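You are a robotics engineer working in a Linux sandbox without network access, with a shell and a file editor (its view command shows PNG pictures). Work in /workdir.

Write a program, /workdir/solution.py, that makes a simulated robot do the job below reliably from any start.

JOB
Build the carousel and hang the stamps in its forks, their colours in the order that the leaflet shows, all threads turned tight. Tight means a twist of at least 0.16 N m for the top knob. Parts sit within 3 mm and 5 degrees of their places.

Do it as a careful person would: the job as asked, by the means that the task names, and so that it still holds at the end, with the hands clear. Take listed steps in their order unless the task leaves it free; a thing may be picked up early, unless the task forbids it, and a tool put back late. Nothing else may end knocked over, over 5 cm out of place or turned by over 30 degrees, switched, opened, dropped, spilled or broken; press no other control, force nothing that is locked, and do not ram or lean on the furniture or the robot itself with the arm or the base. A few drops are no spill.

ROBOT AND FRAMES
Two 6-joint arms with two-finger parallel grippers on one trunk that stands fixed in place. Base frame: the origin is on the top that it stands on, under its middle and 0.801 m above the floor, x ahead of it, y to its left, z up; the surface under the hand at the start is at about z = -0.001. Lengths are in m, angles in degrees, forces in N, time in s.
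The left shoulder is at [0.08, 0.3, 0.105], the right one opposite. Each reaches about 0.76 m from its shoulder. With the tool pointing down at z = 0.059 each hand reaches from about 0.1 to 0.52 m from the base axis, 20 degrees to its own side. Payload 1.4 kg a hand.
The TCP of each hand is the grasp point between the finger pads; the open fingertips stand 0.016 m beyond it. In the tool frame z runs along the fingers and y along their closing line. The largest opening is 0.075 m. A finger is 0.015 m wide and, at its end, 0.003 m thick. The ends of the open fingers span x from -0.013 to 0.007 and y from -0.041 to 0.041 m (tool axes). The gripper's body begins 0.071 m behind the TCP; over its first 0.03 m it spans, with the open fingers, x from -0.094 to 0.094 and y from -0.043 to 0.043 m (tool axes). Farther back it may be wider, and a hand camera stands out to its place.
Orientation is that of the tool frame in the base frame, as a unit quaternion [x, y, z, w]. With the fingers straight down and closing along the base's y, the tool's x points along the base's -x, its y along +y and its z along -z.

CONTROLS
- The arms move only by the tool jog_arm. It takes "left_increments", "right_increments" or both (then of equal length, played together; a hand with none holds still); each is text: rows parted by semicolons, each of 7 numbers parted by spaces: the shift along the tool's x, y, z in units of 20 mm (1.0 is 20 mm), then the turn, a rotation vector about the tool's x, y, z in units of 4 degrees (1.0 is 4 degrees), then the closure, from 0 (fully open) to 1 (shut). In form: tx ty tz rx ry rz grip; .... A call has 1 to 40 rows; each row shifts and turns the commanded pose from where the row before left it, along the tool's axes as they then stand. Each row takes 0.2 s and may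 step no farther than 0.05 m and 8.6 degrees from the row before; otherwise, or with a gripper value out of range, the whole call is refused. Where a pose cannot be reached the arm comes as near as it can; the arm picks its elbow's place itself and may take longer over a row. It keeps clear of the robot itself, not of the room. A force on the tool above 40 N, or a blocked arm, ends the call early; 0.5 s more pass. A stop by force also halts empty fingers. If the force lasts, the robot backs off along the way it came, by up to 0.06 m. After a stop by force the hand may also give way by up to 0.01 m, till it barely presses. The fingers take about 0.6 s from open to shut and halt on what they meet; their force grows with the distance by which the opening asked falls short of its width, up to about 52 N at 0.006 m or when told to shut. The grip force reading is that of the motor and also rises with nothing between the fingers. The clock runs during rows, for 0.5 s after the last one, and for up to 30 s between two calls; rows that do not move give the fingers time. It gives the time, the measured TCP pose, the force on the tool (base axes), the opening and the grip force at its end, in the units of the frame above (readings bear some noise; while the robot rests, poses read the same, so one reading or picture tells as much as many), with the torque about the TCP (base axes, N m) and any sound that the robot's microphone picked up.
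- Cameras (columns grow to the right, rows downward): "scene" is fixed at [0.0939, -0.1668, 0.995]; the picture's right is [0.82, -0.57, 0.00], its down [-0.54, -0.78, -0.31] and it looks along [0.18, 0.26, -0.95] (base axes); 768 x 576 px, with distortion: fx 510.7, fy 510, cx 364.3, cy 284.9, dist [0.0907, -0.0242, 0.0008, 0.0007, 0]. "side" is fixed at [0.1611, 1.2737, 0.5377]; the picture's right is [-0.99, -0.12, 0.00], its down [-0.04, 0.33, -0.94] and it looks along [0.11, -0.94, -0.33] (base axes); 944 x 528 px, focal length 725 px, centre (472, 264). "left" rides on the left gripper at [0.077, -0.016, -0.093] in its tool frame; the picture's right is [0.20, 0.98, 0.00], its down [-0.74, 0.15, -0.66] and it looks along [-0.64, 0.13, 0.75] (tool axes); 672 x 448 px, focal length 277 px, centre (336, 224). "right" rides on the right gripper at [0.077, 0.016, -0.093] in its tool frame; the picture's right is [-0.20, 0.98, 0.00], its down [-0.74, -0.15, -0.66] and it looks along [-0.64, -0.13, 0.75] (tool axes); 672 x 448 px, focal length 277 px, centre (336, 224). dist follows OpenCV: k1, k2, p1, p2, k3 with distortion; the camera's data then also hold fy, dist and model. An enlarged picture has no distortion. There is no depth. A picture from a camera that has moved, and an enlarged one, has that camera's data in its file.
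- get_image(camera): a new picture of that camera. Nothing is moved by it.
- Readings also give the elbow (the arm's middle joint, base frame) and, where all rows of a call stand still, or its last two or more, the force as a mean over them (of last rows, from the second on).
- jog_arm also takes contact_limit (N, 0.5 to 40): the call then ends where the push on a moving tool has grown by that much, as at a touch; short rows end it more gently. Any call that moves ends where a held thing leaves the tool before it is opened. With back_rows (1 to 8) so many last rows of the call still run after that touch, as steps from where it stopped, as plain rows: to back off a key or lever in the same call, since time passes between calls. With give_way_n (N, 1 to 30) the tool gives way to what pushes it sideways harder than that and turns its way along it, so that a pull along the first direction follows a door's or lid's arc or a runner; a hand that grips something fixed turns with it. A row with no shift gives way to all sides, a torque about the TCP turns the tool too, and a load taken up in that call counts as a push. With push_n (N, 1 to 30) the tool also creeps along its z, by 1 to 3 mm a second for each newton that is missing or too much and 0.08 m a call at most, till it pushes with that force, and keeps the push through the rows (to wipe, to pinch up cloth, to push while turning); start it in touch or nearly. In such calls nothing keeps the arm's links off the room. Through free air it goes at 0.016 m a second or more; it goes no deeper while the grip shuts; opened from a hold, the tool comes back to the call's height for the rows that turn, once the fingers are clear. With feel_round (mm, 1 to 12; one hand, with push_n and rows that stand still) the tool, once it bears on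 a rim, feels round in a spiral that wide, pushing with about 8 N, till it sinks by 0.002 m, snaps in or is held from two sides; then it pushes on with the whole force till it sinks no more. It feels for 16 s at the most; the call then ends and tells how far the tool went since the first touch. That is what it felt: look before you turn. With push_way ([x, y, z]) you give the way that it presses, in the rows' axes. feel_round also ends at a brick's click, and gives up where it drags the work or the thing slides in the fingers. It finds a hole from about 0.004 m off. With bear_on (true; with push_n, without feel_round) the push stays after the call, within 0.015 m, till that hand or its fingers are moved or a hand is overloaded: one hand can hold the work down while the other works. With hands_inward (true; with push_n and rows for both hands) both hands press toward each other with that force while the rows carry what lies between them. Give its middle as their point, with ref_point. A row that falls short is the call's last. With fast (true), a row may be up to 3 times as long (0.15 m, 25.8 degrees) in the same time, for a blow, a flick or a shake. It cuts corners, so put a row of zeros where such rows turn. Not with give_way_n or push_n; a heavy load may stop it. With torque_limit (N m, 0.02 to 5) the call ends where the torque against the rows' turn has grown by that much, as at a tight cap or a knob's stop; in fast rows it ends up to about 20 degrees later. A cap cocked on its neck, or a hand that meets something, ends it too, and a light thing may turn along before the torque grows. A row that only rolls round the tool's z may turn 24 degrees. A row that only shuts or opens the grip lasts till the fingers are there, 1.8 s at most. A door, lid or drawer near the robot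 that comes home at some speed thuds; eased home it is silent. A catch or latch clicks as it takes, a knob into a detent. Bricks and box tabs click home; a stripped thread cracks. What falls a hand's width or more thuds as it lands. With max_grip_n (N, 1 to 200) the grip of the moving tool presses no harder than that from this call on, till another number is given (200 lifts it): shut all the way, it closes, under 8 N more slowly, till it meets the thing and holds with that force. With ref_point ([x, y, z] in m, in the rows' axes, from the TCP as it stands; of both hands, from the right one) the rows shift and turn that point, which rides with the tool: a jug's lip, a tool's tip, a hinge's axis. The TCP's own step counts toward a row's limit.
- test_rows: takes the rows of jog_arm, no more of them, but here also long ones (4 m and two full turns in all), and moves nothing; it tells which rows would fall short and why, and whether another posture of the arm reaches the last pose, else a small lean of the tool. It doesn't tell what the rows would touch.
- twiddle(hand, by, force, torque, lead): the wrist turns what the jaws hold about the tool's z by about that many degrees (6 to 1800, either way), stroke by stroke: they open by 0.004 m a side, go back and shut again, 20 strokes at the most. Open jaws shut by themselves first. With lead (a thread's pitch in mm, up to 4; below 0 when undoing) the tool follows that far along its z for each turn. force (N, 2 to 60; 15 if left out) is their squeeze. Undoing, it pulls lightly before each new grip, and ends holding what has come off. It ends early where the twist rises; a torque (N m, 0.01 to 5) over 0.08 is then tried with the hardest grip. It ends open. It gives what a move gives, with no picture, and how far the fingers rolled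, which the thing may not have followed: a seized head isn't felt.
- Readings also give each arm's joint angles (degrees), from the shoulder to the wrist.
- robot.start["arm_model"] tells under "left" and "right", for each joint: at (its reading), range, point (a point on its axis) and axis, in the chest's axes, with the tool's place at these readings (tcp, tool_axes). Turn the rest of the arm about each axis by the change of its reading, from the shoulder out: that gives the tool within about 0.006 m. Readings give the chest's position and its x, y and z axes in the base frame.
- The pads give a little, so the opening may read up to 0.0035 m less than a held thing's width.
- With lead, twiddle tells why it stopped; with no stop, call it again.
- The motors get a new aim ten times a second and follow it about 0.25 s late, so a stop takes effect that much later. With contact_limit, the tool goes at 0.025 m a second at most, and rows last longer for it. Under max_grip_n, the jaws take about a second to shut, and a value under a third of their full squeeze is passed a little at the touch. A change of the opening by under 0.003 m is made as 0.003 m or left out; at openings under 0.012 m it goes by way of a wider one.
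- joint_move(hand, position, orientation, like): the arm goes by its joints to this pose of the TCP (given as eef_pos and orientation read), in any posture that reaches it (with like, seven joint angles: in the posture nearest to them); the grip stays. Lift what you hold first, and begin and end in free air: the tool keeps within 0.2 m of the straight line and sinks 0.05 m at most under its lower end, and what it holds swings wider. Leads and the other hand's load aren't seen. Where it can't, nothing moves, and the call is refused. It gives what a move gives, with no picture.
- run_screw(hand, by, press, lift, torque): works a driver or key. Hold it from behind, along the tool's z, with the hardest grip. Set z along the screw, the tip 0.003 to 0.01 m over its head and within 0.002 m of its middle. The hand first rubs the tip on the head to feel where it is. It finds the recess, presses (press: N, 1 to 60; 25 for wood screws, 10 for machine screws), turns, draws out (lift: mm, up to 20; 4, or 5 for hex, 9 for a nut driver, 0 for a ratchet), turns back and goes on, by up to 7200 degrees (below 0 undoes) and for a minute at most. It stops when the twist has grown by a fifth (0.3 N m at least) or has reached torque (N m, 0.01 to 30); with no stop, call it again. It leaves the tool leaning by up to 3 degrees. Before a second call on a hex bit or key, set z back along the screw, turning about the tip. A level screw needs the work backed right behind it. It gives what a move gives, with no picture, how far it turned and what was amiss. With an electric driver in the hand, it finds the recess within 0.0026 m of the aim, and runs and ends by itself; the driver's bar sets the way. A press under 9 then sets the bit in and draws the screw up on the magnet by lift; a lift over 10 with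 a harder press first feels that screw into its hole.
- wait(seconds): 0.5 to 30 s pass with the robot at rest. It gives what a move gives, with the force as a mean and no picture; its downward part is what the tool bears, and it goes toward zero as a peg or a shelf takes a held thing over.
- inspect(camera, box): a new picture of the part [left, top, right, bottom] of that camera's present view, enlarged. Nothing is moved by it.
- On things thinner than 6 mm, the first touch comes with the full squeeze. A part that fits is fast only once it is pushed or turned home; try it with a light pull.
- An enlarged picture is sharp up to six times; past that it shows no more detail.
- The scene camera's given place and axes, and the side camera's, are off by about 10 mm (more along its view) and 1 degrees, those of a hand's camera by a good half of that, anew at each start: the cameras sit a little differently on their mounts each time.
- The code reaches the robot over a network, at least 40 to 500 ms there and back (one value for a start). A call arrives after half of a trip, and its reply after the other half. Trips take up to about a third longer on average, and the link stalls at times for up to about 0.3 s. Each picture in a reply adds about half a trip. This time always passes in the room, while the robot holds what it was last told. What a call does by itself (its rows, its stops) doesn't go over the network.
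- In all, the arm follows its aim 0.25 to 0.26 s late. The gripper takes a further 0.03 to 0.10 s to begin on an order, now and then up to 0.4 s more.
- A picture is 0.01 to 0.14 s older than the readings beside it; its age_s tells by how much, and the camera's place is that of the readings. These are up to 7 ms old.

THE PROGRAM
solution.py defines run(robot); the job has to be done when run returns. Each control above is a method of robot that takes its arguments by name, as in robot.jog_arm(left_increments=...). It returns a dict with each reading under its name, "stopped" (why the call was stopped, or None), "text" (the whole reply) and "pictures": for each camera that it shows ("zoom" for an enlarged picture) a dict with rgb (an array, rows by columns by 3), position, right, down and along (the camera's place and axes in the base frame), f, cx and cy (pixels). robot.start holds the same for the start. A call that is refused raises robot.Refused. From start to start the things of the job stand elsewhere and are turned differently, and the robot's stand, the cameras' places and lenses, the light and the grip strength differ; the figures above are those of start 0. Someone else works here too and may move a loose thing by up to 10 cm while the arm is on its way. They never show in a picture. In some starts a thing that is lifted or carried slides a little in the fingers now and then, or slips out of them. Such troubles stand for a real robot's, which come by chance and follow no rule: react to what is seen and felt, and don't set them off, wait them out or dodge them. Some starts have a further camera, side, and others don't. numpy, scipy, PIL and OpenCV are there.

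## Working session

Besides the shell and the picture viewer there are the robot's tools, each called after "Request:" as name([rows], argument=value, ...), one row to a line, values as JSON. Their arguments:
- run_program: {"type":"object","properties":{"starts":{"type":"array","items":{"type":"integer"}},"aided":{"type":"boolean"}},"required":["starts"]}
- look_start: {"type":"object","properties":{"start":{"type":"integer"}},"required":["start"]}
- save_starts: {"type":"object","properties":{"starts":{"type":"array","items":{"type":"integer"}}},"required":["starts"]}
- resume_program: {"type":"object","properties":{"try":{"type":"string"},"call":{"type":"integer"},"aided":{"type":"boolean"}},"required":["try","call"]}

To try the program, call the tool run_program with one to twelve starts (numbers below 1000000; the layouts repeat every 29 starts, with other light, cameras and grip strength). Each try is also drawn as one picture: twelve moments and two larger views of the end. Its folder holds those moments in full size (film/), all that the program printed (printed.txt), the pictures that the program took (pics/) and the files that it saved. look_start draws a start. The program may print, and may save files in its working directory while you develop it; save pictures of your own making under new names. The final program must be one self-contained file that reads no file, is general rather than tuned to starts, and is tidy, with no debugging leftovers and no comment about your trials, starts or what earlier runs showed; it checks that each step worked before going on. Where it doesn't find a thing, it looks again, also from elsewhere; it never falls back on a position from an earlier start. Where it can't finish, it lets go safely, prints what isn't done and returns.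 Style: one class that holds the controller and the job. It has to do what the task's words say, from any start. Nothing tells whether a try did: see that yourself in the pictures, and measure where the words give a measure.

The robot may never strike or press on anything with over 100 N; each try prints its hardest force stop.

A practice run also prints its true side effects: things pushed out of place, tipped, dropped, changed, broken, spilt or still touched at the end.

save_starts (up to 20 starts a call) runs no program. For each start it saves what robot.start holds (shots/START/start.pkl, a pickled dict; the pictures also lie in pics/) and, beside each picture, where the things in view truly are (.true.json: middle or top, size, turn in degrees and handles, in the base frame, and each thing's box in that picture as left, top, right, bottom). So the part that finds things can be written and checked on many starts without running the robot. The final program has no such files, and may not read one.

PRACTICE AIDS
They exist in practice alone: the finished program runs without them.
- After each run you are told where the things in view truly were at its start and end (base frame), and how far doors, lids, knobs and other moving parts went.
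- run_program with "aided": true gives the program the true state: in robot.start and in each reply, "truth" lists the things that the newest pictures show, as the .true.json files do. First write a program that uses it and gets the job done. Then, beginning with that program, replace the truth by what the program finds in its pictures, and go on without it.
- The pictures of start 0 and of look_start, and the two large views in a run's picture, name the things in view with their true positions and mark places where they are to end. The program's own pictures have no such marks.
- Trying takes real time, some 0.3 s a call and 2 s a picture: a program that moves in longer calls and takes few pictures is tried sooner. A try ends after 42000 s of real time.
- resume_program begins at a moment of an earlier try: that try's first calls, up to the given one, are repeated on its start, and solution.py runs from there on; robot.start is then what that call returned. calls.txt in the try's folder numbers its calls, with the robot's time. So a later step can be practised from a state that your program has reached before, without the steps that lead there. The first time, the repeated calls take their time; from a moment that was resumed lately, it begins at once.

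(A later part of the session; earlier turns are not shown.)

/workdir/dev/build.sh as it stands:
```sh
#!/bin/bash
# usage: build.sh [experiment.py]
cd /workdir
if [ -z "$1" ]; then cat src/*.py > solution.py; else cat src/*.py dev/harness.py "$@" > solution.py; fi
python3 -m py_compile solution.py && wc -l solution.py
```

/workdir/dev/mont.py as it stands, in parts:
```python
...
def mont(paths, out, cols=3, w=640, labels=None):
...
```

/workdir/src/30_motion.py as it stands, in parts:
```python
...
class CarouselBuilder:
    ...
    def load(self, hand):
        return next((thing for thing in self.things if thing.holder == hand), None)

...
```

```bash
cd /workdir && cat src/40_sense.py; cat dev/harness.py; cat dev/e9.py; cat dev/S
```

```text
    # -------------------------------------------------------------------- looking

    def camera_pose(self, camera, told=None):
        """Where a camera truly is, now or when it is told to be at a pose."""
        if camera not in SIDE:
            return self.scene_error @ picture_pose(self.robot.start["pictures"][camera])
        arm = self.arms[camera]
        joints = self.joints(camera) if told is None else arm_joints(camera, told @ inv(arm.told_mount))
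        return self.frames(camera, joints)[-1] @ arm.mount

    def snap(self, camera, point, radius):
        """A new picture, enlarged to show a ball of that radius round the point."""
        whole = view_of(self.robot.start["pictures"][camera], self.camera_pose(camera))
        distance = max((point - whole.eye) @ whole.pose[:3, 2], 0.05)
        share = whole.f * radius * norm(point - whole.eye) / distance ** 2 / whole.size[1]
        half = whole.size * np.clip(share, 1 / 12, 1 / 2)
        middle = np.clip(project(whole, point), half, whole.size - half)
        box = [round(edge) for edge in np.r_[middle - half, middle + half]]
        picture = self.robot.inspect(camera=camera, box=box)["pictures"]["zoom"]
        view = view_of(picture, self.camera_pose(camera, picture_pose(picture)))
        view.camera, view.told = camera, picture_pose(picture)
        view.aim, view.radius, view.distance = point, radius, distance
        return view

    def look(self, camera, point, radius):
        return studied(self.snap(camera, point, radius))

    def tiles(self):
        """The scene camera's views of the whole work top."""
        whole = view_of(self.robot.start["pictures"]["scene"], self.camera_pose("scene"))
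        points = np.array(list(product((0.11, 0.38), np.linspace(-0.46, 0.58, 5), [0.03])))
        return [self.look("scene", point, 0.22) for point in points
                if in_frame(whole, project(whole, point), -60)]

    def allows(self, thing, place):
        """Whether a loose thing can be at a place, going by what else is known to be there."""
        taken = [(apply(other.pose, KINDS[other.kind].spot * UP), 0.017) for other in self.known()
                 if other is not thing and other.holder is None]
        if thing.holder and not thing.doubtful:
            taken.append((self.foot.pose[:3, 3], 0.14))
        return (distance_to(self.fixtures, place) > 0
                and sum(norm((place - miss)[:2]) < 0.012 for miss in thing.misses) < 2
                and all(norm((place - spot)[:2]) > room for spot, room in taken))

    def sightings(self, thing, views):
        """Matches for a loose thing in closer views of the best leads, the likelier ones first."""
        allowed, shape, poor = partial(self.allows, thing), shape_of(thing.kind), []
        for fallen in (False, True):
            checked = []
            for lead in best_first(search(views, thing, fallen, allowed)):
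                place = apply(lead.pose, shape.middle)
                if lead.score < 0.3 or len(checked) == 3:
                    break
                if all(norm(place - other) > 0.02 for other in checked):
                    checked.append(place)
                    view = self.look(lead.view.camera, place, shape.size + 0.045)
                    flat, aslant = close_search(view, thing, allowed)
                    bar = max([KINDS[thing.kind].sure] + [match.score for match in flat]) + 0.12
                    yield from [match for match in aslant if match.score > bar] + flat
                    poor += aslant
        yield from best_first(poor)

    def find(self, thing, views):
        """Look for a loose thing in the views. Tell whether it was found."""
        for match in self.sightings(thing, views):
            if match.score > KINDS[thing.kind].sure:
                thing.holder, thing.doubtful = None, False
                thing.pose = grounded(match.view, thing.kind, match.pose)
                return True
        return False

    def note_pegs(self, views):
        """Note the pegs that stand free on their board."""
        def explains(thing):
            if thing.kind in STACK:
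                return norm((top - self.pose_of(thing)[:3, 3])[:2]) < 0.012
            beyond = on_level(view, project(view, top), 0)
            return hidden([beyond], view.eye, thing.kind, self.pose_of(thing), 0.005)[0]

        self.pegs, peg = [], lathe((4, 3), (4, -3), (4, -9), sides=6) * MM
        for view, top in spots(views, PEGS - 0.003, MM, dowels):
            if not any(map(explains, self.known())):
                self.pegs.append(top + peg)

    # ------------------------------------------------------------------ measuring

    def screens(self, view, thing):
        """The bodies that may hide a part of a thing in a view."""
        def cone(kind, pose):
            way = apply(pose, shape_of(kind).middle) - view.eye
            return unit(way), np.arcsin(min(shape_of(kind).size / norm(way), 1))

        bodies = [(other.kind, self.pose_of(other)) for other in self.known() if other is not thing]
        for hand in SIDE:
            bodies += gripper_bodies(self.tool(hand), self.width(hand))
        axis, spread = cone(thing.kind, self.pose_of(thing))
        return [body for body in bodies
                if cone(*body)[0] @ axis > np.cos(cone(*body)[1] + spread)]

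    def match(self, view, thing):
        """The best match of a thing in a view, near where it is believed to be.

        Where that is poor, a held thing may have swung in the fingers, and a wheel rocked on the rod.
        """
        def best_of(spins, swings, depths):
            poses = [shift(depth * unit(centre - view.eye)) @ turn(swing, norm(swing), centre)
                     @ turn(UP, spin, centre) @ pose
                     for spin, swing, depth in product(spins, swings, depths)]
            return best_match(view, kind, poses, screens, doubt, pivot)

        pose, screens, held = self.pose_of(thing), self.screens(view, thing), in_hand(thing)
        kind = thing.kind if held else guise(thing.kind, pose)
        if thing is self.foot and self.stack_height() > 2 * TUBE:
            kind, screens = "column", [body for body in screens if body[0] != "tube"]
        pivot = UP * np.clip(apply(inv(pose), view.aim)[2], 0, 2 * shape_of(thing.kind).middle[2])
        centre, hinge = apply(pose, pivot), self.frame_of(thing.holder)[:3, 1]
        doubt = [0.004] * 3 + ([4, 4, 5] if held or is_aslant(pose) or thing.doubtful else [1, 1, 5])
        period = min(KINDS[thing.kind].period or 96 * is_lying(pose), 96)
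        spins = sorted(range(-period // 2, period // 2 + 1, 3 if thing.kind in FORKS else 8), key=abs)
        if held:
            stages = [([0], np.outer((0, -6, 6, -13, 13), hinge), DEPTHS),
                      (spins, np.outer(sorted(range(-40, 41, 8), key=abs), hinge), [0])]
        elif thing.kind in FORKS:
            level = offset(pose, upright(pose))[3:]
            rocks = [level] + [level + ROCKING * heading(angle) for angle in range(0, 360, 60)]
            stages = [(spins, [0 * UP], DEPTHS), (spins[:7], rocks, [0])]
        else:
            stages = [(spins[:3], [0 * UP], DEPTHS)]
        best = Record(score=-1)
        for stage in stages:
            if best.score < CLEARLY_SEEN:
                best = best_first([best, best_of(*stage)])[0]
        best.thing, best.centre = thing, centre
        best.step = offset(pose @ shift(pivot), best.pose @ shift(pivot))
        return best

    def measure(self, cameras, thing, parts, point, radius):
        """Set a thing's pose and the carousel's right by new pictures. Return what was seen.

        The first camera counts as true, the others only for how the things lie to each other.
        The carousel is judged by the given parts; it moves as one, but for the turn of its wheels.
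        """
        views = [self.look(camera, point, radius) for camera in cameras]
        matches = [(k, self.match(view, one)) for k, view in enumerate(views)
                   for one in filter(None, [thing] + parts)]
        matches = [(k, match) for k, match in matches if match.score > SEEN]
        doubt = np.r_[[0.004, 0.004, 0.002, 0.3, 0.3, 0.001], [0.004] * 3 + [5] * 3,
                      [1e-6] * 3 + [1e-4] * 3, ([0.003] * 3 + [0.4] * 3) * (len(views) - 1)]
        weight = np.diag(doubt ** -2.0)
        wish = -weight[2] * self.foot.pose[2, 3] / 2
        for k, match in matches:
            chosen = np.zeros(len(doubt) // 6)
            chosen[[int(match.thing is thing), 2 + k]] = 1
            slopes = np.kron(chosen, leverage(match.centre - point))
            firm = match.thing in (thing, self.foot)
            trust = blurred(match.weight, MATCH_DOUBT if firm else PLAY_ON_ROD)
            weight, wish = weight + slopes.T @ trust @ slopes, wish + slopes.T @ trust @ match.step
        steps, seen = np.linalg.solve(weight, wish).reshape(-1, 6), []
        pose = thing and nudge(shift(point), steps[1]) @ shift(-point) @ self.pose_of(thing)
        self.foot.pose = shift(steps[0, :3]) @ self.foot.pose
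        self.foot.pose[2, 3] = np.clip(self.foot.pose[2, 3], -0.012, 0.012)
        for _, match in matches:
            if match.thing not in seen:
                seen.append(match.thing)
                if match.thing in parts and match.thing.kind in FORKS:
                    match.thing.pose = nudge(match.thing.pose, np.r_[0, 0, 0, match.step[3:]])
        if thing:
            self.put(thing, thing.holder, pose)
        return seen

    # ---------------------------------------------------------------- calibration

    def see_fingertips(self, hand):
        """Where the hand's camera has the point between the open fingertips, and how surely."""
        tool = self.tool(hand)
        view = self.look(hand, apply(tool, FINGERTIPS), 0.042)
        guesses = [rough_match(view, "open jaws", shift(depth * view.pose[:3, 2]) @ tool, (), 0.018,
                               -0.014)[1] for depth in np.linspace(-0.015, 0.015, 7)]
        doubt = [0.005] * 3 + [0.5] * 3
        match = best_first(fine_match(view, "open jaws", guess, (), doubt, FINGERTIPS, -0.014)
                           for guess in guesses)[0]
        return match.score, apply(inv(view.pose) @ match.pose, FINGERTIPS)

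    def viewpoints(self, hand, count):
        """Postures, as unlike each other as can be, from which a hand's camera sees the work."""
        rng, obstacles, choices = np.random.default_rng(0), self.obstacles(hand), []
        for _ in range(900):
            way, reach, height, tilt, roll, aside = rng.uniform((-75, 0.17, 0.14, -5, -55, -0.25),
                                                                (65, 0.45, 0.3, 55, 55, 0.25))
            place = arm_base(hand) * (1, 1, 0) + reach * heading(way * SIDE[hand]) + height * UP
            facing = bearing(self.foot.pose[:3, 3] + (0.15, aside, 0) - place)
            joints = self.joints_for(hand, tool_pose(place, facing, tilt, roll))
            if (joint_margin(joints) > 6 and self.frames(hand, joints)[:, 2, 3].max() < 0.48
                    and self.clearance(hand, joints, obstacles) > MARGIN):
                choices.append(joints)
        chosen = choices[:1]
        while len(chosen) < min(count, len(choices)):
            chosen.append(choices[cdist(choices, chosen).min(1).argmax()])
        tour = [self.joints(hand)]
        while chosen:
            tour.append(chosen.pop(np.argmin([travel(tour[-1], joints) for joints in chosen])))
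        return tour[1:]

    def calibrate(self):
        """Find the errors of the arms and cameras, and make the work top the level z = 0."""
        self.scene_error, self.fixtures = np.eye(4), robot_fixtures(np.eye(4))
        for berth in PARKING:
            self.park(berth)
            views = self.tiles()
            if self.find(self.foot, views):
                break
        else:
            raise RuntimeError("the foot is nowhere to be seen")
        views += [self.snap("scene", self.foot.pose[:3, 3] + (0.2, aside, 0.24), 0.14)
                  for aside in (-0.12, 0.1)]
        self.fixtures.append(unexplored_room())
        tips = {}
        for hand, arm in self.arms.items():
            seen, arm.opening = [], FULL_OPENING
            for number, joints in enumerate(self.viewpoints(hand, 14)):
                postures = self.route(hand, joints)
                if postures and self.play(hand, postures):
                    view = self.snap(hand, apply(self.camera_pose(hand), 0.3 * UP), 1)
                    view.mount = arm.told_mount
                    view.joints = arm_joints(hand, view.told @ inv(view.mount))
                    views.append(view)
                if number % 3 == 0:
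                    seen.append(self.see_fingertips(hand))
            clearest = sorted(seen, key=lambda pair: -pair[0])[:3]
            tips[hand] = arm.told_mount, np.median([point for _, point in clearest], 0)
            self.park()
        errors, points = adjust(views, tips)
        self.scene_error = views[0].pose @ inv(views[0].told)
        foot = self.scene_error @ self.foot.pose
        views = [view for view in views if in_frame(view, project(view, foot[:3, 3]))]
        level, scatter = levelling(foot, views)
        self.calibrations += 1
        if scatter > 0.003 * self.calibrations:
            raise RuntimeError("the cameras do not agree")
        self.scene_error, self.fixtures = level @ self.scene_error, robot_fixtures(level)
        for hand, arm in self.arms.items():
            mount, arm.offsets, base = errors[hand].reshape(3, 6)
            arm.mount, arm.stand = nudge(arm.told_mount, mount), level @ stand_of(hand, base)
        self.foot.pose = shift((level @ foot)[:3, 3])
        return apply(level, points)

    def read_leaflet(self, points):
        """The colours for each wheel, from the leaflet's view from above."""
        sheet = sheet_frame(points)
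        if sheet is None:
            raise RuntimeError("the leaflet is nowhere to be seen")
        for camera in ("scene", "right", "left"):
            if camera in SIDE:
                outward = SIDE[camera] * bearing(sheet[:3, 3] - arm_base(camera))
                self.go(camera, posture(camera, outward, 0.2, 0.3, 65), FULL_OPENING)
            for drawing in dark_drawings(self.snap(camera, sheet[:3, 3], 0.22), sheet):
                plan = read_plan(self.snap(camera, drawing[:3, 3], 0.075), drawing)
                if plan:
                    self.fixtures += desk_fixtures(drawing)
                    return plan
        raise RuntimeError("the leaflet cannot be read")


# ===================================================================== dev harness
import os, sys, time, pickle, traceback
np.set_printoptions(suppress=True, precision=2, linewidth=200)
U6 = np.array([1000, 1000, 1000, 1, 1, 1])
class Tap:
    def __init__(s, robot):
        s.r = robot; s.start = robot.start; s.Refused = robot.Refused; s.n = 0; s.np = 0; s.truth = robot.start.get('truth'); s.t = 0
        s.f = open('replies.txt', 'w', buffering=1)
    def __getattr__(s, name):
        def call(**k):
            r = getattr(s.r, name)(**k); s.n += 1
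            if r.get('truth'): s.truth = r['truth']
            if name in ('inspect', 'get_image'): s.np += 1
            elif name == 'test_rows': print(s.n, name, r['text'], file=s.f)
            else:
                s.t = r.get('time_s', s.t)
                print(s.n, name, {a: (b.count(';') + 1 if 'incr' in a else b) for a, b in k.items()}, r['text'].replace('\n', ' | '), file=s.f)
                if 'out of reach' in r['text']: log('STOPPED short', r['text'].split('as the arm can')[1].split('\n')[0][:110])
                if r.get('stopped'): log('STOPPED', r['stopped'][:110])
                for key in r:
                    if 'sound' in key or 'heard' in key: log('SOUND', key, r[key])
            return r
        return call
TAP = None; MARKS = True; STOP = None
def log(*a): print('[%d t%.0f c%.0f]' % (TAP.n, TAP.t, time.process_time()), *a)
def overlay(view, items, name):
    im = (255 * (view.rgb[..., ::-1] / 255.) ** 0.75).astype('u1').copy()
    for (kind, pose, screens), col in zip(items, [(255, 0, 255), (0, 255, 0), (255, 255, 0)] * 9):
        for u in outline(view, kind, pose, screens, 260)[1]: cv2.circle(im, tuple(int(x) for x in np.round((u - 0.5) * 16)), 13, col, -1, cv2.LINE_AA, 4)
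    os.makedirs('ov', exist_ok=True)
    cv2.imwrite('ov/%04d_%s_%s.jpg' % (getattr(view, 'n', TAP.n), view.camera, name.replace(' ', '_')), im[::-1, ::-1] if view.camera in SIDE else im)
class Dev(CarouselBuilder):
    def snap(s, *a):
        v = super().snap(*a); v.n = TAP.n
        os.makedirs('views', exist_ok=True)
        pickle.dump({**vars(v), 'rgb': cv2.imencode('.jpg', v.rgb, [1, 96])[1]}, open('views/%04d.pkl' % v.n, 'wb'))
        return v
    def play(s, hand, postures, *a, **k):
        before = s.arms[hand].aim.copy(); ok = super().play(hand, postures, *a, **k)
        print(TAP.n, SIDE[hand], int(ok), *np.round(np.r_[s.arms[hand].aim, s.joints(hand), postures[-1], postures[-2] if len(postures) > 1 else before], 3), file=open('joints.txt', 'a'))
        return ok
    def find(s, thing, views):
        ok = super().find(thing, views)
        log('find', thing.name, ok, ok and (apply(thing.pose, shape_of(thing.kind).middle) * 1000, round(lean(thing.pose))))
        return ok
    def match(s, view, thing):
        m = super().match(view, thing); s.shown.setdefault(view.n, (view, []))[1].append((thing.kind, m.pose, s.screens(view, thing)))
        print(TAP.n, view.camera, thing.name, '%.2f' % m.score, (m.step * U6).round(1), file=open('match.txt', 'a')); s.sc.append(round(float(m.score), 2)); return m
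    def shows(s, view, thing):
        s.shown = {}; s.sc = []; r = super().shows(view, thing); log(' shows', thing.name, r, s.sc); s.shown = {}; return r
    def measure(s, cameras, thing, *a, **k):
        s.shown = {}; s.sc = []; r = super().measure(cameras, thing, *a, **k)
        for view, items in s.shown.values(): overlay(view, items, thing.name if thing else 'carousel')
        s.shown = {}; return r
    def sight_rod(s, *a):
        try: r = super().sight_rod(*a)
        except RuntimeError: log(' rod unseen', s.sc); raise
        log(' rod', (r[:3, 3] * 1000).round(1), 'lean %.1f' % lean(r), s.sc); return r
    def confirm_on_rod(s, *a):
        s.shown = {}; s.sc = []
        try: super().confirm_on_rod(*a)
        finally:
            for view, items in s.shown.values(): overlay(view, items, a[1].name)
            log(' onrod', s.sc); s.shown = {}
    def let_down(s, hand, thing, low, stride):
        s.lags = []; r = super().let_down(hand, thing, low, stride); log(' down', round(low * 1000), r, s.lags); return r
    def glide(s, hand, goal, *a):
        r = super().glide(hand, goal, *a); vars(s).setdefault('lags', []).append(round(float((s.tool(hand) - goal)[2, 3]) * 1000, 1)); return r
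    def find_turn(s, view, wheel):
        a = bearing(wheel.pose[:3, 0]); super().find_turn(view, wheel); log(' turn', wheel.name, round(wrap(bearing(wheel.pose[:3, 0]) - a)))
    def sight_fork(s, hand, stamp, goal):
        try: r = super().sight_fork(hand, stamp, goal)
        except RuntimeError: log(' fork unseen', s.sc); raise
        R = turn(UP, -goal.fork)[:3, :3]; log(' fork', (R @ r[:3] * 1000).round(1), (R @ r[3:]).round(1), s.sc); return r
    def thread_left(s, hand):
        a = s.foot.pose[:3, 3].copy(); r = super().thread_left(hand); s.tl = ('left %.1f' % (r * 1000), s.sc, ((s.foot.pose[:3, 3] - a) * 1000).round(1)); return r
    def stroke(s, hand, tilt, facings, *a):
        r = super().stroke(hand, tilt, facings, *a); log(' stroke', hand, tilt, round(facings[0] - facings[-1]), r, *s.tl); return r
    def act(s):
        if MARKS and s.order: s.mark('%04d' % (TAP.n + 1))
        if STOP and STOP(s): return False
        return super().act()
    def steer(s, hand, goal, *a, **k):
        n = TAP.n; r = super().steer(hand, goal, *a, **k); print(TAP.n, 'steer', TAP.n - n, (offset(s.tool(hand), goal) * U6).round(1), file=open('match.txt', 'a')); return r
    def see(s, hand, thing):
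        a = s.pose_of(thing) @ shift(shape_of(thing.kind).middle); r = super().see(hand, thing); log(' see', thing.name, s.sc, (offset(a, s.pose_of(thing) @ shift(shape_of(thing.kind).middle)) * U6).round(1)); return r
    def pick(s, p, *a):
        a_, b = p.tool, p.goal.pose @ inv(p.grasp)
        log('PICK', p.thing.name, p.hand, 'cost %.1f' % p.cost, 'grip %.0f/%.0f' % (p.grip.height * 1000, p.grip.spread * 1000), 'pick %.0f/%.0f place %.0f/%.0f' % (wrap(bearing(a_[:3, 1]) - 90), 180 - lean(a_), wrap(bearing(b[:3, 1]) - 90), 180 - lean(b)), (p.tool[:3, 3] * 1000).round(), (p.goal.pose[:3, 3] * 1000).round(), p.goal.spin)
        return super().pick(p, *a)
    def put_down(s, thing, goal):
        log('PUT DOWN', thing.name, (goal.pose[:3, 3] * 1000).round(), round(lean(goal.pose))); return super().put_down(thing, goal)
    def mark(s, name):
        s.reply = s.robot.wait(seconds=0.5); print(TAP.n, name, file=open('marks.txt', 'a'))
        pickle.dump(({k: v for k, v in vars(s).items() if k not in ('robot', 'troubles')}, s.robot.start, TAP.n), open('mark_%s.pkl' % name, 'wb'))
class _U(pickle.Unpickler):
    def find_class(s, m, n):
        try: return super().find_class(m, n)
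        except Exception: return RuntimeError
def begin(robot, resume=None):
    global TAP
    sys.stdout = open('log.txt', 'w', buffering=1); cv2.setNumThreads(1)
    TAP = Tap(robot)
    if resume:
        state, TAP.start, TAP.n = _U(open('/workdir/runs/' + resume, 'rb')).load(); state.pop('troubles', 0)
    b = Dev(TAP)
    b.shown = {}
    if resume:
        if 'plan' in state: state['order'] = state.pop('plan')
        vars(b).update(state); vars(b).setdefault('unseen', [])
        for a in b.arms.values(): a.aim = a.aim - vars(a).pop('lag', 0)
        if not hasattr(b.foot, 'holder'):
            for t in b.things: t.holder = None
            b.floor, b.caution = PEGS, 0; b.foot.pose = shift(apply(b.foot.pose, 0.05 * UP) - 0.05 * UP)
        for t in b.things:
            for k, v in dict(grip=GRIPS.get(t.kind), fork=None, doubtful=False, rounds=0, moves=0, misses=[]).items(): vars(t).setdefault(k, v)
        for h, a in b.arms.items(): vars(a).setdefault('way_out', []); vars(a).setdefault('setbacks', []); vars(a).setdefault('errand', parked(h))
        if 'unchecked' not in state: b.unchecked = b.loose()
    return b
import resource
RESUME = None
PATIENCE = 9
def run(robot):
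    b = begin(robot, RESUME)
    try:
        b.build(); b.finish()
    except Exception: traceback.print_exc(file=sys.stdout)
    log('END', resource.getrusage(resource.RUSAGE_SELF).ru_maxrss // 1024, 'MB')
#!/bin/bash
# short summary of runs with a prefix
cd /workdir; for d in $(ls -d runs/$1*); do echo "== $d"; python3 - $d <<'PY'
import sys,re
out=[];n=0
for l in open(sys.argv[1]+'/log.txt'):
    l=l.strip(); m=re.match(r'\[(\d+) t(\d+) c(\d+)\] *(.*)',l)
    if not m: out.append(f'\n  <{n}> '+l[:150]+'\n  '); continue
    n=m[1];s=m[4]
    if s.startswith('PICK'):
        w=s.split(); h='l' if ' left ' in s else 'r'; c=re.search(r'cost (\S+)',s)[1]
        out.append(('~'+w[-1] if w[-1]!='0' else '')+f'{w[1][:3]}:{h}{float(c):.0f}')
    elif s.startswith('PUT'): out.append(f'PUT@{n}')
    elif s.startswith('SOUND'): out.append(f'{s[12:50]}@{n}')
    elif s.startswith('STOPPED'): out.append(f'stop@{n}'+('' if 'as much as was asked' in s else '('+s[8:90]+')'))
    elif s.startswith('find') and 'False' in s: out.append(f'unfound({s[5:-12]})')
    elif s.startswith('shows') and 'True' not in s: out.append(f'({s})')
    elif s.startswith('END'): out.append(f'END n{n} t{m[2]} c{m[3]} {s[4:]}')
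print('  '+re.sub(r'\n\s+\n','\n',' '.join(out))[:int(2600)])
PY
done
```

```bash
cd /workdir && dev/build.sh && df -h /workdir | tail -1 && du -sh runs
```

```text
2483 solution.py
/dev/vda        252G   20G   62G  25% /
19G	runs
```

Request:
run_program(starts=[100,101,91,93,96])

```text
start 100: the program ran to its end; ended at 1460 s after 1222 calls; force stops 0; side effects: none; picture: runs/040_start100/film.png
truly, at the start (base frame, m): carousel foot middle [0.306, 0.223, 0.094], turned -85.0 degrees; spacer tube middle [0.171, 0.083, 0.025], turned 139.0 degrees; large wheel middle [0.338, 0.038, 0.008], turned -80.0 degrees; office stamp middle [0.263, 0.431, 0.033], turned -52.0 degrees; office stamp middle [0.295, 0.514, 0.033], turned -80.0 degrees; office stamp middle [0.215, 0.573, 0.033], turned -80.0 degrees; office stamp middle [0.165, 0.542, 0.033], turned 1.0 degrees; office stamp middle [0.174, 0.419, 0.033], turned -80.0 degrees; office stamp middle [0.346, 0.344, 0.033], turned -128.0 degrees; spacer tube middle [0.248, -0.14, 0.033], turned -66.0 degrees; small wheel middle [0.395, -0.112, 0.008], turned -80.0 degrees; office stamp middle [0.282, 0.585, 0.033], turned -80.0 degrees; office stamp middle [0.161, 0.49, 0.033], turned -80.0 degrees; office stamp middle [0.216, 0.349, 0.033], turned -87.0 degrees; office stamp middle [0.244, 0.498, 0.033], turned -154.0 degrees; top knob middle [0.184, 0.013, 0.007], turned 166.0 degrees
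truly, at the end (base frame, m): carousel foot middle [0.309, 0.233, 0.094], turned -137.0 degrees; spacer tube middle [0.309, 0.232, 0.047], turned -168.0 degrees; large wheel middle [0.308, 0.233, 0.09], turned 16.0 degrees; office stamp middle [0.326, 0.302, 0.07], turned 166.0 degrees; office stamp middle [0.257, 0.282, 0.07], turned -134.0 degrees; office stamp middle [0.24, 0.213, 0.07], turned -74.0 degrees; office stamp middle [0.291, 0.164, 0.07], turned -14.0 degrees; office stamp middle [0.359, 0.183, 0.07], turned 46.0 degrees; office stamp middle [0.377, 0.252, 0.07], turned 106.0 degrees; spacer tube middle [0.308, 0.233, 0.133], turned -62.0 degrees; small wheel middle [0.309, 0.233, 0.176], turned 114.0 degrees; office stamp middle [0.348, 0.251, 0.156], turned 110.0 degrees; office stamp middle [0.292, 0.27, 0.156], turned -155.0 degrees; office stamp middle [0.271, 0.217, 0.156], turned -67.0 degrees; office stamp middle [0.326, 0.196, 0.156], turned 14.0 degrees; top knob middle [0.309, 0.233, 0.202], turned 144.0 degrees
Looking again: the white stamp has turned in the fingers.
The carousel is built and filled.

start 101: the program ran to its end; ended at 1521 s after 1225 calls; force stops 0; side effects: none; picture: runs/040_start101/film.png
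truly, at the start (base frame, m): carousel foot middle [0.305, 0.135, 0.095], turned -76.0 degrees; spacer tube middle [0.119, -0.012, 0.026], turned 45.0 degrees; large wheel middle [0.28, -0.058, 0.009], turned -93.0 degrees; office stamp middle [0.209, 0.346, 0.034], turned 127.0 degrees; office stamp middle [0.341, 0.413, 0.034], turned -93.0 degrees; office stamp middle [0.295, 0.507, 0.034], turned -130.0 degrees; office stamp middle [0.209, 0.492, 0.034], turned -93.0 degrees; office stamp middle [0.328, 0.343, 0.034], turned 0.0 degrees; office stamp middle [0.266, 0.273, 0.034], turned -93.0 degrees; spacer tube middle [0.155, -0.205, 0.034], turned -114.0 degrees; small wheel middle [0.303, -0.216, 0.009], turned -93.0 degrees; office stamp middle [0.345, 0.485, 0.034], turned -93.0 degrees; office stamp middle [0.205, 0.42, 0.034], turned -93.0 degrees; office stamp middle [0.198, 0.276, 0.034], turned -93.0 degrees; office stamp middle [0.273, 0.417, 0.034], turned -93.0 degrees; top knob middle [0.155, -0.092, 0.017], turned -13.0 degrees
truly, at the end (base frame, m): carousel foot middle [0.312, 0.14, 0.095], turned -133.0 degrees; spacer tube middle [0.312, 0.14, 0.134], turned 39.0 degrees; large wheel middle [0.312, 0.14, 0.091], turned 65.0 degrees; office stamp middle [0.241, 0.133, 0.071], turned 95.0 degrees; office stamp middle [0.282, 0.075, 0.071], turned -27.0 degrees; office stamp middle [0.353, 0.082, 0.071], turned 35.0 degrees; office stamp middle [0.383, 0.145, 0.071], turned 95.0 degrees; office stamp middle [0.342, 0.204, 0.071], turned 156.0 degrees; office stamp middle [0.271, 0.197, 0.071], turned -145.0 degrees; spacer tube middle [0.312, 0.139, 0.048], turned -161.0 degrees; small wheel middle [0.312, 0.14, 0.177], turned -35.0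 degrees; office stamp middle [0.346, 0.117, 0.157], turned 57.0 degrees; office stamp middle [0.335, 0.174, 0.157], turned 146.0 degrees; office stamp middle [0.278, 0.163, 0.157], turned -126.0 degrees; office stamp middle [0.288, 0.108, 0.157], turned -35.0 degrees; top knob middle [0.312, 0.14, 0.203], turned -97.0 degrees
The carousel is built and filled.

start 91: the program ran to its end; ended at 1566 s after 1006 calls; force stops 0; side effects: none; picture: runs/040_start91/film.png
truly, at the start (base frame, m): carousel foot middle [0.352, 0.113, 0.096], turned -110.0 degrees; spacer tube middle [0.203, -0.09, 0.035], turned 95.0 degrees; large wheel middle [0.333, -0.076, 0.01], turned -106.0 degrees; office stamp middle [0.456, 0.293, 0.035], turned 46.0 degrees; office stamp middle [0.472, 0.366, 0.035], turned -105.0 degrees; office stamp middle [0.424, 0.453, 0.035], turned -105.0 degrees; office stamp middle [0.358, 0.47, 0.035], turned -105.0 degrees; office stamp middle [0.343, 0.351, 0.035], turned 5.0 degrees; office stamp middle [0.37, 0.244, 0.035], turned -105.0 degrees; spacer tube middle [0.206, -0.224, 0.035], turned 92.0 degrees; small wheel middle [0.319, -0.236, 0.01], turned -106.0 degrees; office stamp middle [0.49, 0.436, 0.035], turned -105.0 degrees; office stamp middle [0.396, 0.333, 0.035], turned -2.0 degrees; office stamp middle [0.304, 0.261, 0.035], turned -105.0 degrees; office stamp middle [0.406, 0.383, 0.035], turned -105.0 degrees; top knob middle [0.197, 0.066, 0.009], turned -110.0 degrees
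truly, at the end (base frame, m): carousel foot middle [0.36, 0.117, 0.096], turned -151.0 degrees; spacer tube middle [0.359, 0.117, 0.049], turned 76.0 degrees; large wheel middle [0.36, 0.117, 0.092], turned 73.0 degrees; office stamp middle [0.43, 0.133, 0.072], turned -77.0 degrees; office stamp middle [0.381, 0.185, 0.072], turned 164.0 degrees; office stamp middle [0.312, 0.169, 0.072], turned -137.0 degrees; office stamp middle [0.291, 0.1, 0.072], turned -76.0 degrees; office stamp middle [0.34, 0.048, 0.072], turned -17.0 degrees; office stamp middle [0.408, 0.065, 0.072], turned 42.0 degrees; spacer tube middle [0.36, 0.117, 0.135], turned 87.0 degrees; small wheel middle [0.36, 0.117, 0.178], turned 119.0 degrees; office stamp middle [0.34, 0.153, 0.158], turned -151.0 degrees; office stamp middle [0.324, 0.097, 0.158], turned -61.0 degrees; office stamp middle [0.379, 0.081, 0.158], turned 29.0 degrees; office stamp middle [0.397, 0.138, 0.158], turned 120.0 degrees; top knob middle [0.36, 0.117, 0.204], turned -153.0 degrees
The carousel is built and filled.

start 93: the program ran to its end; ended at 1502 s after 1225 calls; force stops 0; side effects: none; picture: runs/040_start93/film.png
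truly, at the start (base frame, m): carousel foot middle [0.304, 0.118, 0.101], turned -85.0 degrees; spacer tube middle [0.16, -0.096, 0.04], turned -29.0 degrees; large wheel middle [0.289, -0.057, 0.015], turned -90.0 degrees; office stamp middle [0.275, 0.343, 0.04], turned -60.0 degrees; office stamp middle [0.334, 0.454, 0.04], turned 134.0 degrees; office stamp middle [0.242, 0.49, 0.04], turned 41.0 degrees; office stamp middle [0.195, 0.49, 0.04], turned -90.0 degrees; office stamp middle [0.339, 0.348, 0.04], turned 19.0 degrees; office stamp middle [0.261, 0.273, 0.04], turned -90.0 degrees; spacer tube middle [0.219, -0.192, 0.04], turned 53.0 degrees; small wheel middle [0.318, -0.214, 0.015], turned -90.0 degrees; office stamp middle [0.265, 0.402, 0.04], turned -164.0 degrees; office stamp middle [0.203, 0.439, 0.04], turned -154.0 degrees; office stamp middle [0.363, 0.188, 0.009], turned -142.0 degrees; office stamp middle [0.214, 0.359, 0.04], turned 111.0 degrees; top knob middle [0.16, 0.196, 0.014], turned -54.0 degrees
truly, at the end (base frame, m): carousel foot middle [0.312, 0.123, 0.101], turned -143.0 degrees; spacer tube middle [0.313, 0.122, 0.054], turned -56.0 degrees; large wheel middle [0.312, 0.122, 0.097], turned 31.0 degrees; office stamp middle [0.251, 0.085, 0.077], turned -58.0 degrees; office stamp middle [0.314, 0.05, 0.077], turned -177.0 degrees; office stamp middle [0.374, 0.087, 0.077], turned 60.0 degrees; office stamp middle [0.373, 0.158, 0.077], turned 121.0 degrees; office stamp middle [0.31, 0.193, 0.077], turned 1.0 degrees; office stamp middle [0.25, 0.157, 0.077], turned -118.0 degrees; spacer tube middle [0.312, 0.122, 0.14], turned 16.0 degrees; small wheel middle [0.313, 0.123, 0.183], turned -6.0 degrees; office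 stamp middle [0.273, 0.127, 0.163], turned 83.0 degrees; office stamp middle [0.308, 0.081, 0.163], turned 174.0 degrees; office stamp middle [0.353, 0.118, 0.163], turned 85.0 degrees; office stamp middle [0.315, 0.163, 0.163], turned -5.0 degrees; top knob middle [0.312, 0.123, 0.209], turned -165.0 degrees
The carousel is built and filled.

start 96: the program ran to its end; ended at 1912 s after 1799 calls; force stops 0; side effects: none; picture: runs/040_start96/film.png
truly, at the start (base frame, m): carousel foot middle [0.326, 0.229, 0.093], turned -45.0 degrees; spacer tube middle [0.161, 0.017, 0.024], turned 43.0 degrees; large wheel middle [0.308, 0.036, 0.007], turned -93.0 degrees; office stamp middle [0.318, 0.445, 0.032], turned 147.0 degrees; office stamp middle [0.352, 0.521, 0.032], turned 164.0 degrees; office stamp middle [0.308, 0.583, 0.032], turned -93.0 degrees; office stamp middle [0.239, 0.602, 0.032], turned -47.0 degrees; office stamp middle [0.232, 0.443, 0.032], turned -93.0 degrees; office stamp middle [0.296, 0.368, 0.032], turned -93.0 degrees; spacer tube middle [0.23, -0.132, 0.032], turned -93.0 degrees; small wheel middle [0.329, -0.122, 0.007], turned -93.0 degrees; office stamp middle [0.376, 0.579, 0.032], turned -93.0 degrees; office stamp middle [0.376, 0.468, 0.032], turned -32.0 degrees; office stamp middle [0.228, 0.371, 0.032], turned -93.0 degrees; office stamp middle [0.304, 0.511, 0.032], turned -93.0 degrees; top knob middle [0.188, 0.249, 0.007], turned 176.0 degrees
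truly, at the end (base frame, m): carousel foot middle [0.358, 0.21, 0.093], turned -167.0 degrees; spacer tube middle [0.358, 0.21, 0.046], turned -116.0 degrees; large wheel middle [0.358, 0.21, 0.089], turned 19.0 degrees; office stamp middle [0.291, 0.186, 0.069], turned 108.0 degrees; office stamp middle [0.344, 0.14, 0.069], turned 169.0 degrees; office stamp middle [0.412, 0.164, 0.069], turned 48.0 degrees; office stamp middle [0.425, 0.234, 0.069], turned 108.0 degrees; office stamp middle [0.371, 0.28, 0.069], turned 174.0 degrees; office stamp middle [0.305, 0.257, 0.069], turned -133.0 degrees; spacer tube middle [0.358, 0.209, 0.132], turned -102.0 degrees; small wheel middle [0.357, 0.21, 0.175], turned -2.0 degrees; office stamp middle [0.356, 0.168, 0.155], turned -3.0 degrees; office stamp middle [0.399, 0.207, 0.155], turned 88.0 degrees; office stamp middle [0.358, 0.25, 0.155], turned 177.0 degrees; office stamp middle [0.316, 0.21, 0.155], turned -91.0 degrees; top knob middle [0.358, 0.21, 0.201], turned -11.0 degrees
Looking again: the right arm cannot reach.
Looking again: the tube is not where it was.
Looking again: the tube is not where it was.
Looking again: the tube is not where it was.
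Looking again: the tube is not where it was.
Looking again: the tube is not where it was.
Looking again: the tube is not where it was.
The carousel is built and filled.
```

```bash
cd /workdir && ls runs/040_start100 runs/040_start100/film | head -40; ls runs/040_start100/pics | wc -l; ls runs/040_start100/pics | tail -5; ls dev; tail -5 runs/040_start100/calls.txt | cut -c1-200
```

```text
runs/040_start100:
calls.txt
film
film.png
pics
printed.txt
solution.py

runs/040_start100/film:
00_0s.png
01_43s.png
02_97s.png
03_151s.png
04_236s.png
05_332s.png
06_508s.png
07_705s.png
08_875s.png
09_1025s.png
10_1263s.png
11_1460s.png
612
987_zoom.png
991_zoom.json
991_zoom.png
995_zoom.json
995_zoom.png
F
FT
L
R
S
align.py
bench.py
build.sh
cal.py
caltest.py
dims.py
e1.py
e10.py
e11.py
e12.py
e13.py
e14.py
e2.py
e3.py
e4.py
e5.py
e6.py
e7.py
e8.py
e9.py
ed.py
fake.py
fh.pkl
fiterr.py
harness.py
jl.py
lag.py
lib.py
m1.png
m2.png
m_s.png
m_w.png
mont.py
off.py
rect.py
regress.py
res.sh
rodre.py
sfm.py
src_017
src_018
src_021
src_028
src_034
src_035
src_036
summ.py
tsurvey.py
1218 1459.2 s inspect
1219 1459.4 s inspect
1220 1459.6 s inspect
1221 1459.8 s inspect
1222 1460.1 s inspect
```

View /workdir/runs/040_start100/film.png

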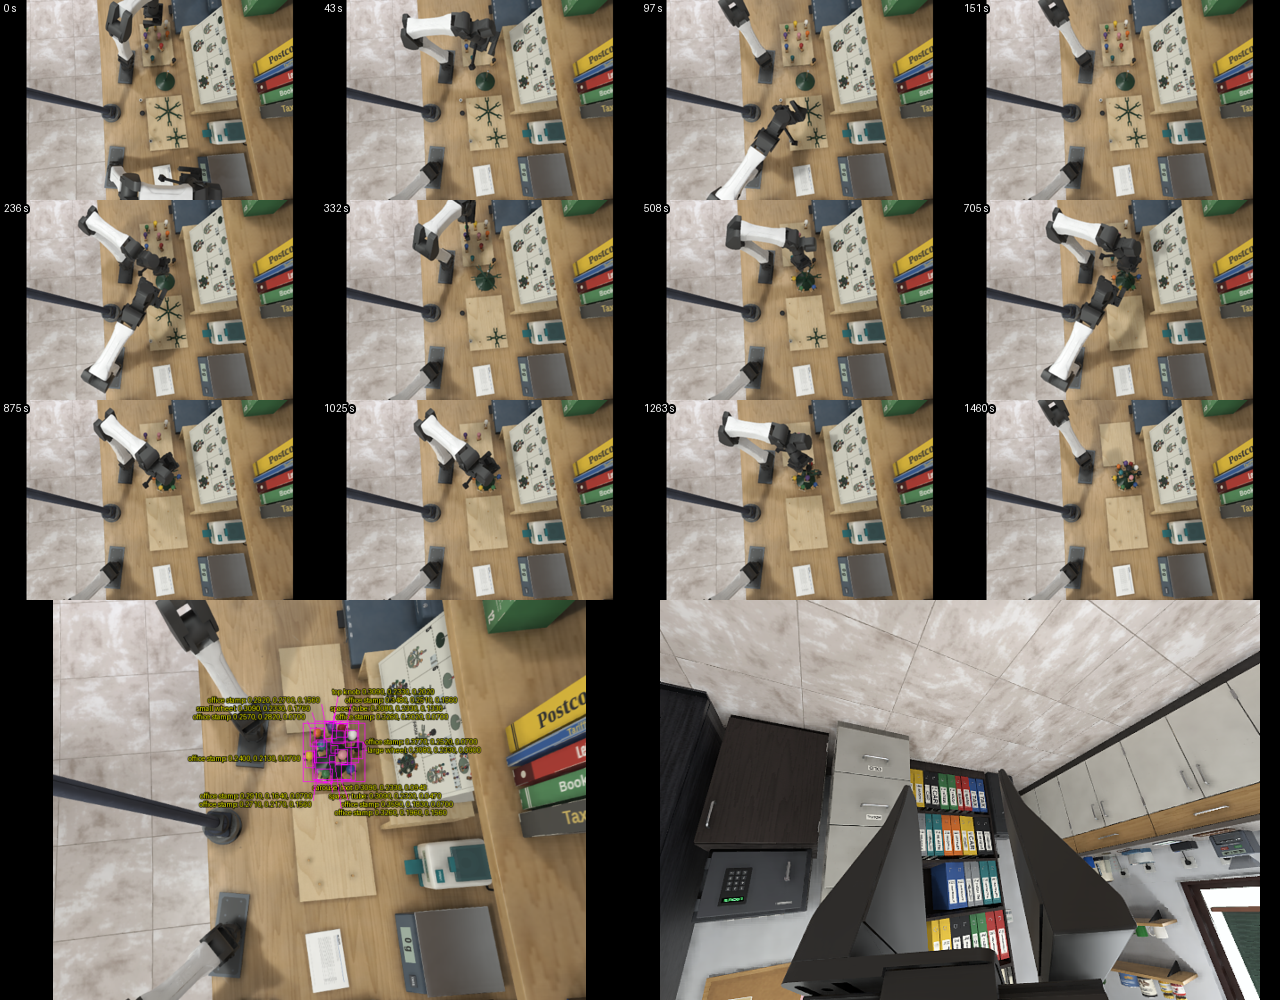

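```bash
cd /workdir && cat dev/mont.py | head -30; cat runs/040_start100/pics/995_zoom.json | head -c 600; echo; python3 - <<'E'
import json,glob,os
L=sorted((int(os.path.basename(f).split('_')[0]),f) for f in glob.glob('runs/040_start100/pics/*_zoom.json'))
T={int(l.split()[0]):l.split()[1] for l in open('runs/040_start100/calls.txt') if l[0].isdigit()}
print(' '.join(f"{n}:{T.get(n)}:{'S' if json.load(open(f))['position'][2]>0.7 else 'h'}" for n,f in L if n>940))
E
```

```text
import sys, cv2, numpy as np
def mont(paths, out, cols=3, w=640, labels=None):
    ims=[]
    for i,p in enumerate(paths):
        im=cv2.imread(p) if isinstance(p,str) else p
        if im is None: continue
        h=int(im.shape[0]*w/im.shape[1]); im=cv2.resize(im,(w,h),interpolation=cv2.INTER_AREA if w<im.shape[1] else cv2.INTER_CUBIC)
        lab=labels[i] if labels else (p[-34:] if isinstance(p,str) else str(i))
        cv2.putText(im,lab,(3,14),0,0.45,(0,0,0),3);cv2.putText(im,lab,(3,14),0,0.45,(0,255,255),1)
        ims.append(im)
    H=max(i.shape[0] for i in ims)
    rows=(len(ims)+cols-1)//cols
    M=np.zeros((rows*H,cols*w,3),np.uint8)
    for i,im in enumerate(ims):
        M[i//cols*H:i//cols*H+im.shape[0],i%cols*w:(i%cols+1)*w]=im
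    cv2.imwrite(out,M)
if __name__=="__main__":
    mont(sys.argv[4:],sys.argv[1],int(sys.argv[2]),int(sys.argv[3]))
{"position": [0.1257, 0.2619, 0.2296], "right": [-0.0183, 0.9927, -0.1189], "down": [0.2172, 0.12, 0.9687], "along": [0.9759, -0.0081, -0.2178], "f": 433.6, "cx": 333.7, "cy": 314.9, "age_s": 0.042}
941:1146.5:h 952:1158.6:h 965:1165.5:h 979:1182.3:h 981:1184.5:h 987:1186.5:h 991:1192.6:h 995:1197.5:h 1001:1210.4:h 1007:1217.2:h 1018:1227.6:h 1020:1228.3:h 1027:1236.2:h 1028:1237.3:h 1030:1238.3:h 1038:1253.9:h 1047:1261.5:h 1049:1263.4:h 1053:1267.0:h 1057:1270.5:h 1061:1279.2:h 1066:1286.4:h 1074:1288.9:h 1080:1299.5:h 1082:1302.1:h 1088:1306.8:h 1089:1309.0:h 1091:1311.1:h 1096:1314.8:h 1104:1316.2:h 1106:1316.6:h 1114:1328.0:h 1115:1329.1:h 1120:1334.3:S 1121:1336.5:S 1122:1337.4:S 1123:1337.5:S 1124:1339.3:S 1125:1340.3:S 1126:1342.5:S 1127:1342.7:S 1128:1344.9:S 1129:1346.0:S 1130:1347.7:S 1131:1349.7:S 1132:1349.9:S 1133:1351.1:S 1137:1355.7:h 1139:1357.2:h 1144:1361.6:h 1145:1362.5:h 1147:1363.1:h 1152:1375.8:h 1168:1391.3:h 1170:1397.7:h 1177:1405.9:h 1180:1407.5:h 1183:1409.7:h 1187:1413.9:h 1192:1419.4:h 1198:1430.8:h 1200:1434.0:h 1206:1439.9:h 1207:1441.2:h 1209:1449.0:h 1215:1458.5:h 1221:1459.8:h 1223:None:h 1228:None:h 1229:None:h 1231:None:h 1239:None:h 1245:None:h 1247:None:h 1252:None:h 1255:None:h 1257:None:h 1260:None:h 1267:None:h 1270:None:S 1271:None:S 1274:None:S 1275:None:S 1276:None:S 1277:None:S 1278:None:S 1279:None:S 1280:None:S 1281:None:S 1282:None:S 1283:None:S
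```

```bash
cd /workdir && cat > dev/pm.py <<'E'
# montage of a run's pictures: pm.py run cols width n1 n2 ...
import sys,json,glob,cv2,numpy as np
sys.path.insert(0,'/workdir/dev'); from mont import mont
d=glob.glob('/workdir/runs/'+sys.argv[1]+'*')[0]; ims=[]
for n in sys.argv[4:]:
    f=d+'/pics/%03d_zoom'%int(n); im=cv2.imread(f+'.png')
    im=(255*(im/255.)**0.8).astype('u1')
    ims.append(im if json.load(open(f+'.json'))['position'][2]>0.7 else im[::-1,::-1].copy())
mont(ims,'/workdir/dev/m1.png',int(sys.argv[2]),int(sys.argv[3]),sys.argv[4:])
E
python3 dev/pm.py 040_start100 4 400 1180 1183 1187 1192 1209 1215 1221 1223 1239 1245 1255 1257 1260 1267 1270 1271
```

```text
(no output)
```

View /workdir/dev/m1.png

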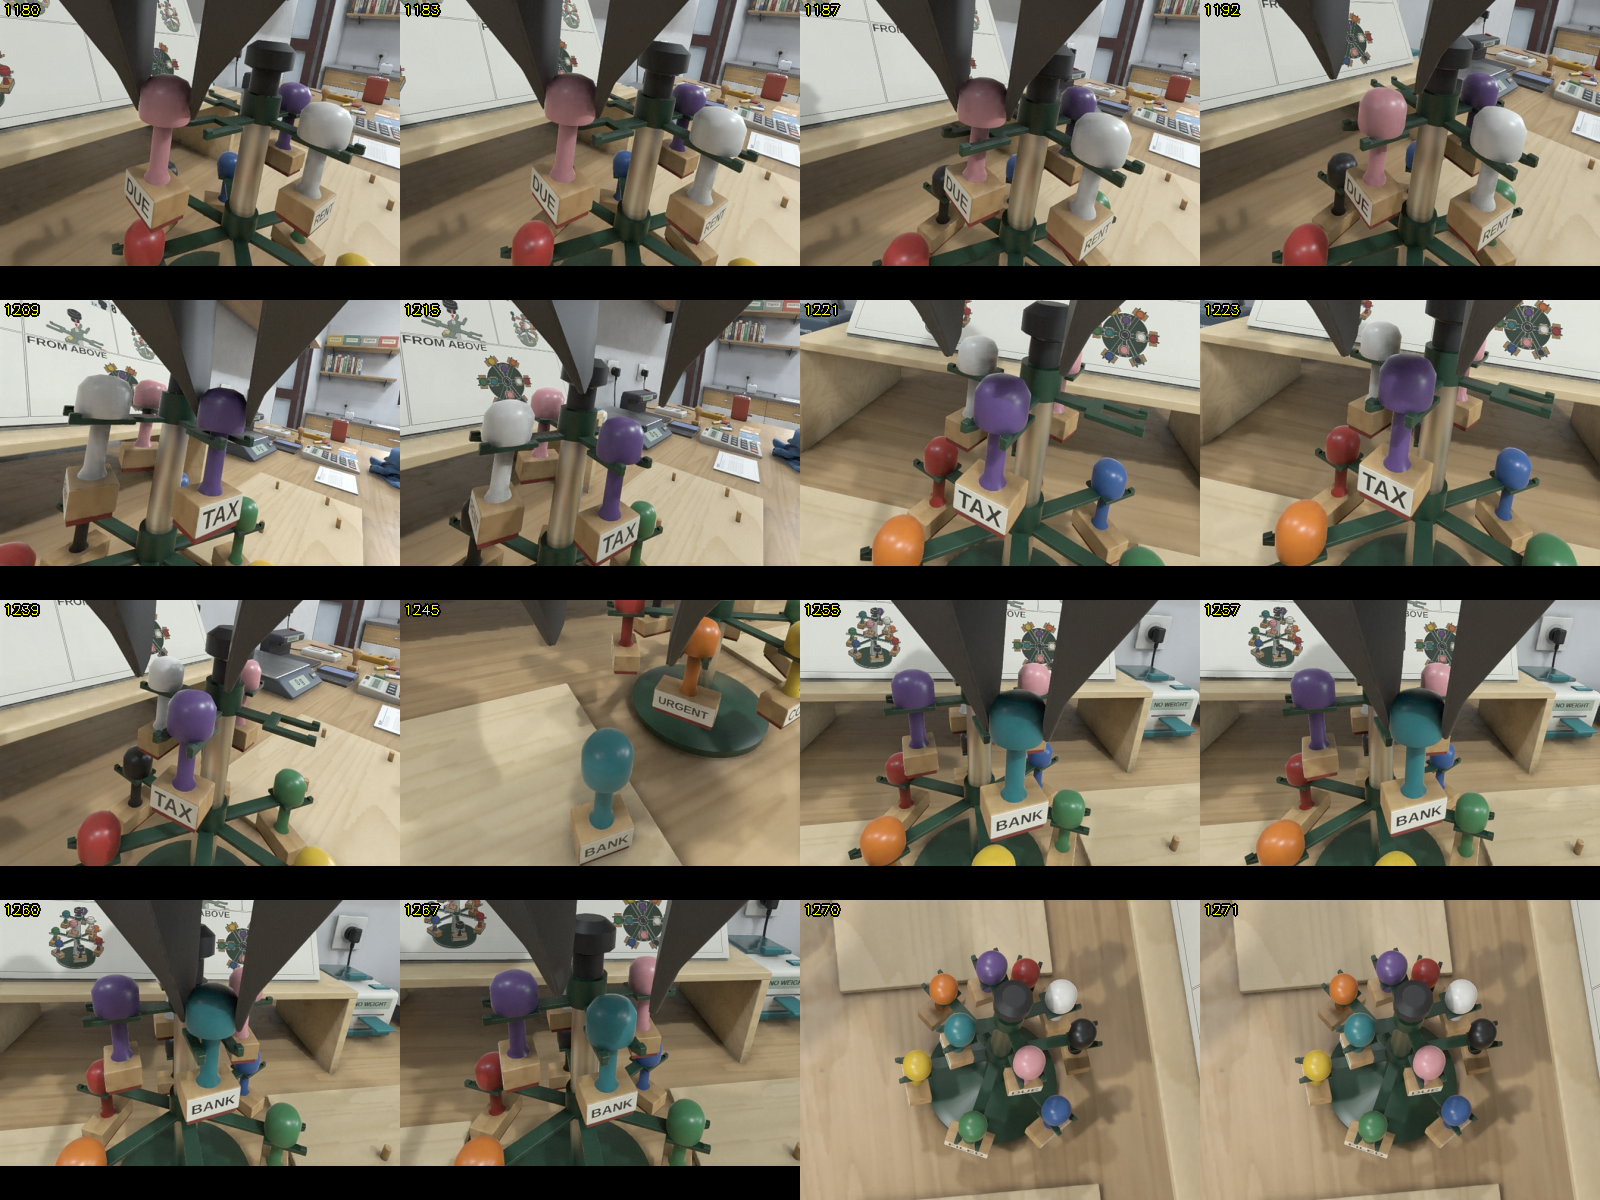

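```bash
cd /workdir && cat > dev/p2c.py <<'E'
# picture number -> call number
import sys,glob,os
d=glob.glob('/workdir/runs/'+sys.argv[1]+'*')[0]
P=sorted(int(os.path.basename(f).split('_')[0]) for f in glob.glob(d+'/pics/*_zoom.json'))
C=[l.split()[:2] for l in open(d+'/calls.txt') if l.split()[-1]=='inspect']
print(len(P),len(C),[(int(n),*C[P.index(int(n))]) for n in sys.argv[2:]])
E
python3 dev/p2c.py 040_start100 1187 1192 1215 1239 1267
cat > solution.py <<'E'
def run(robot):
    robot.wait(seconds=0.5)
E
```

```text
302 302 [(1187, '1127', '1342.7'), (1192, '1132', '1349.9'), (1215, '1155', '1379.2'), (1239, '1178', '1406.1'), (1267, '1206', '1439.9')]
```

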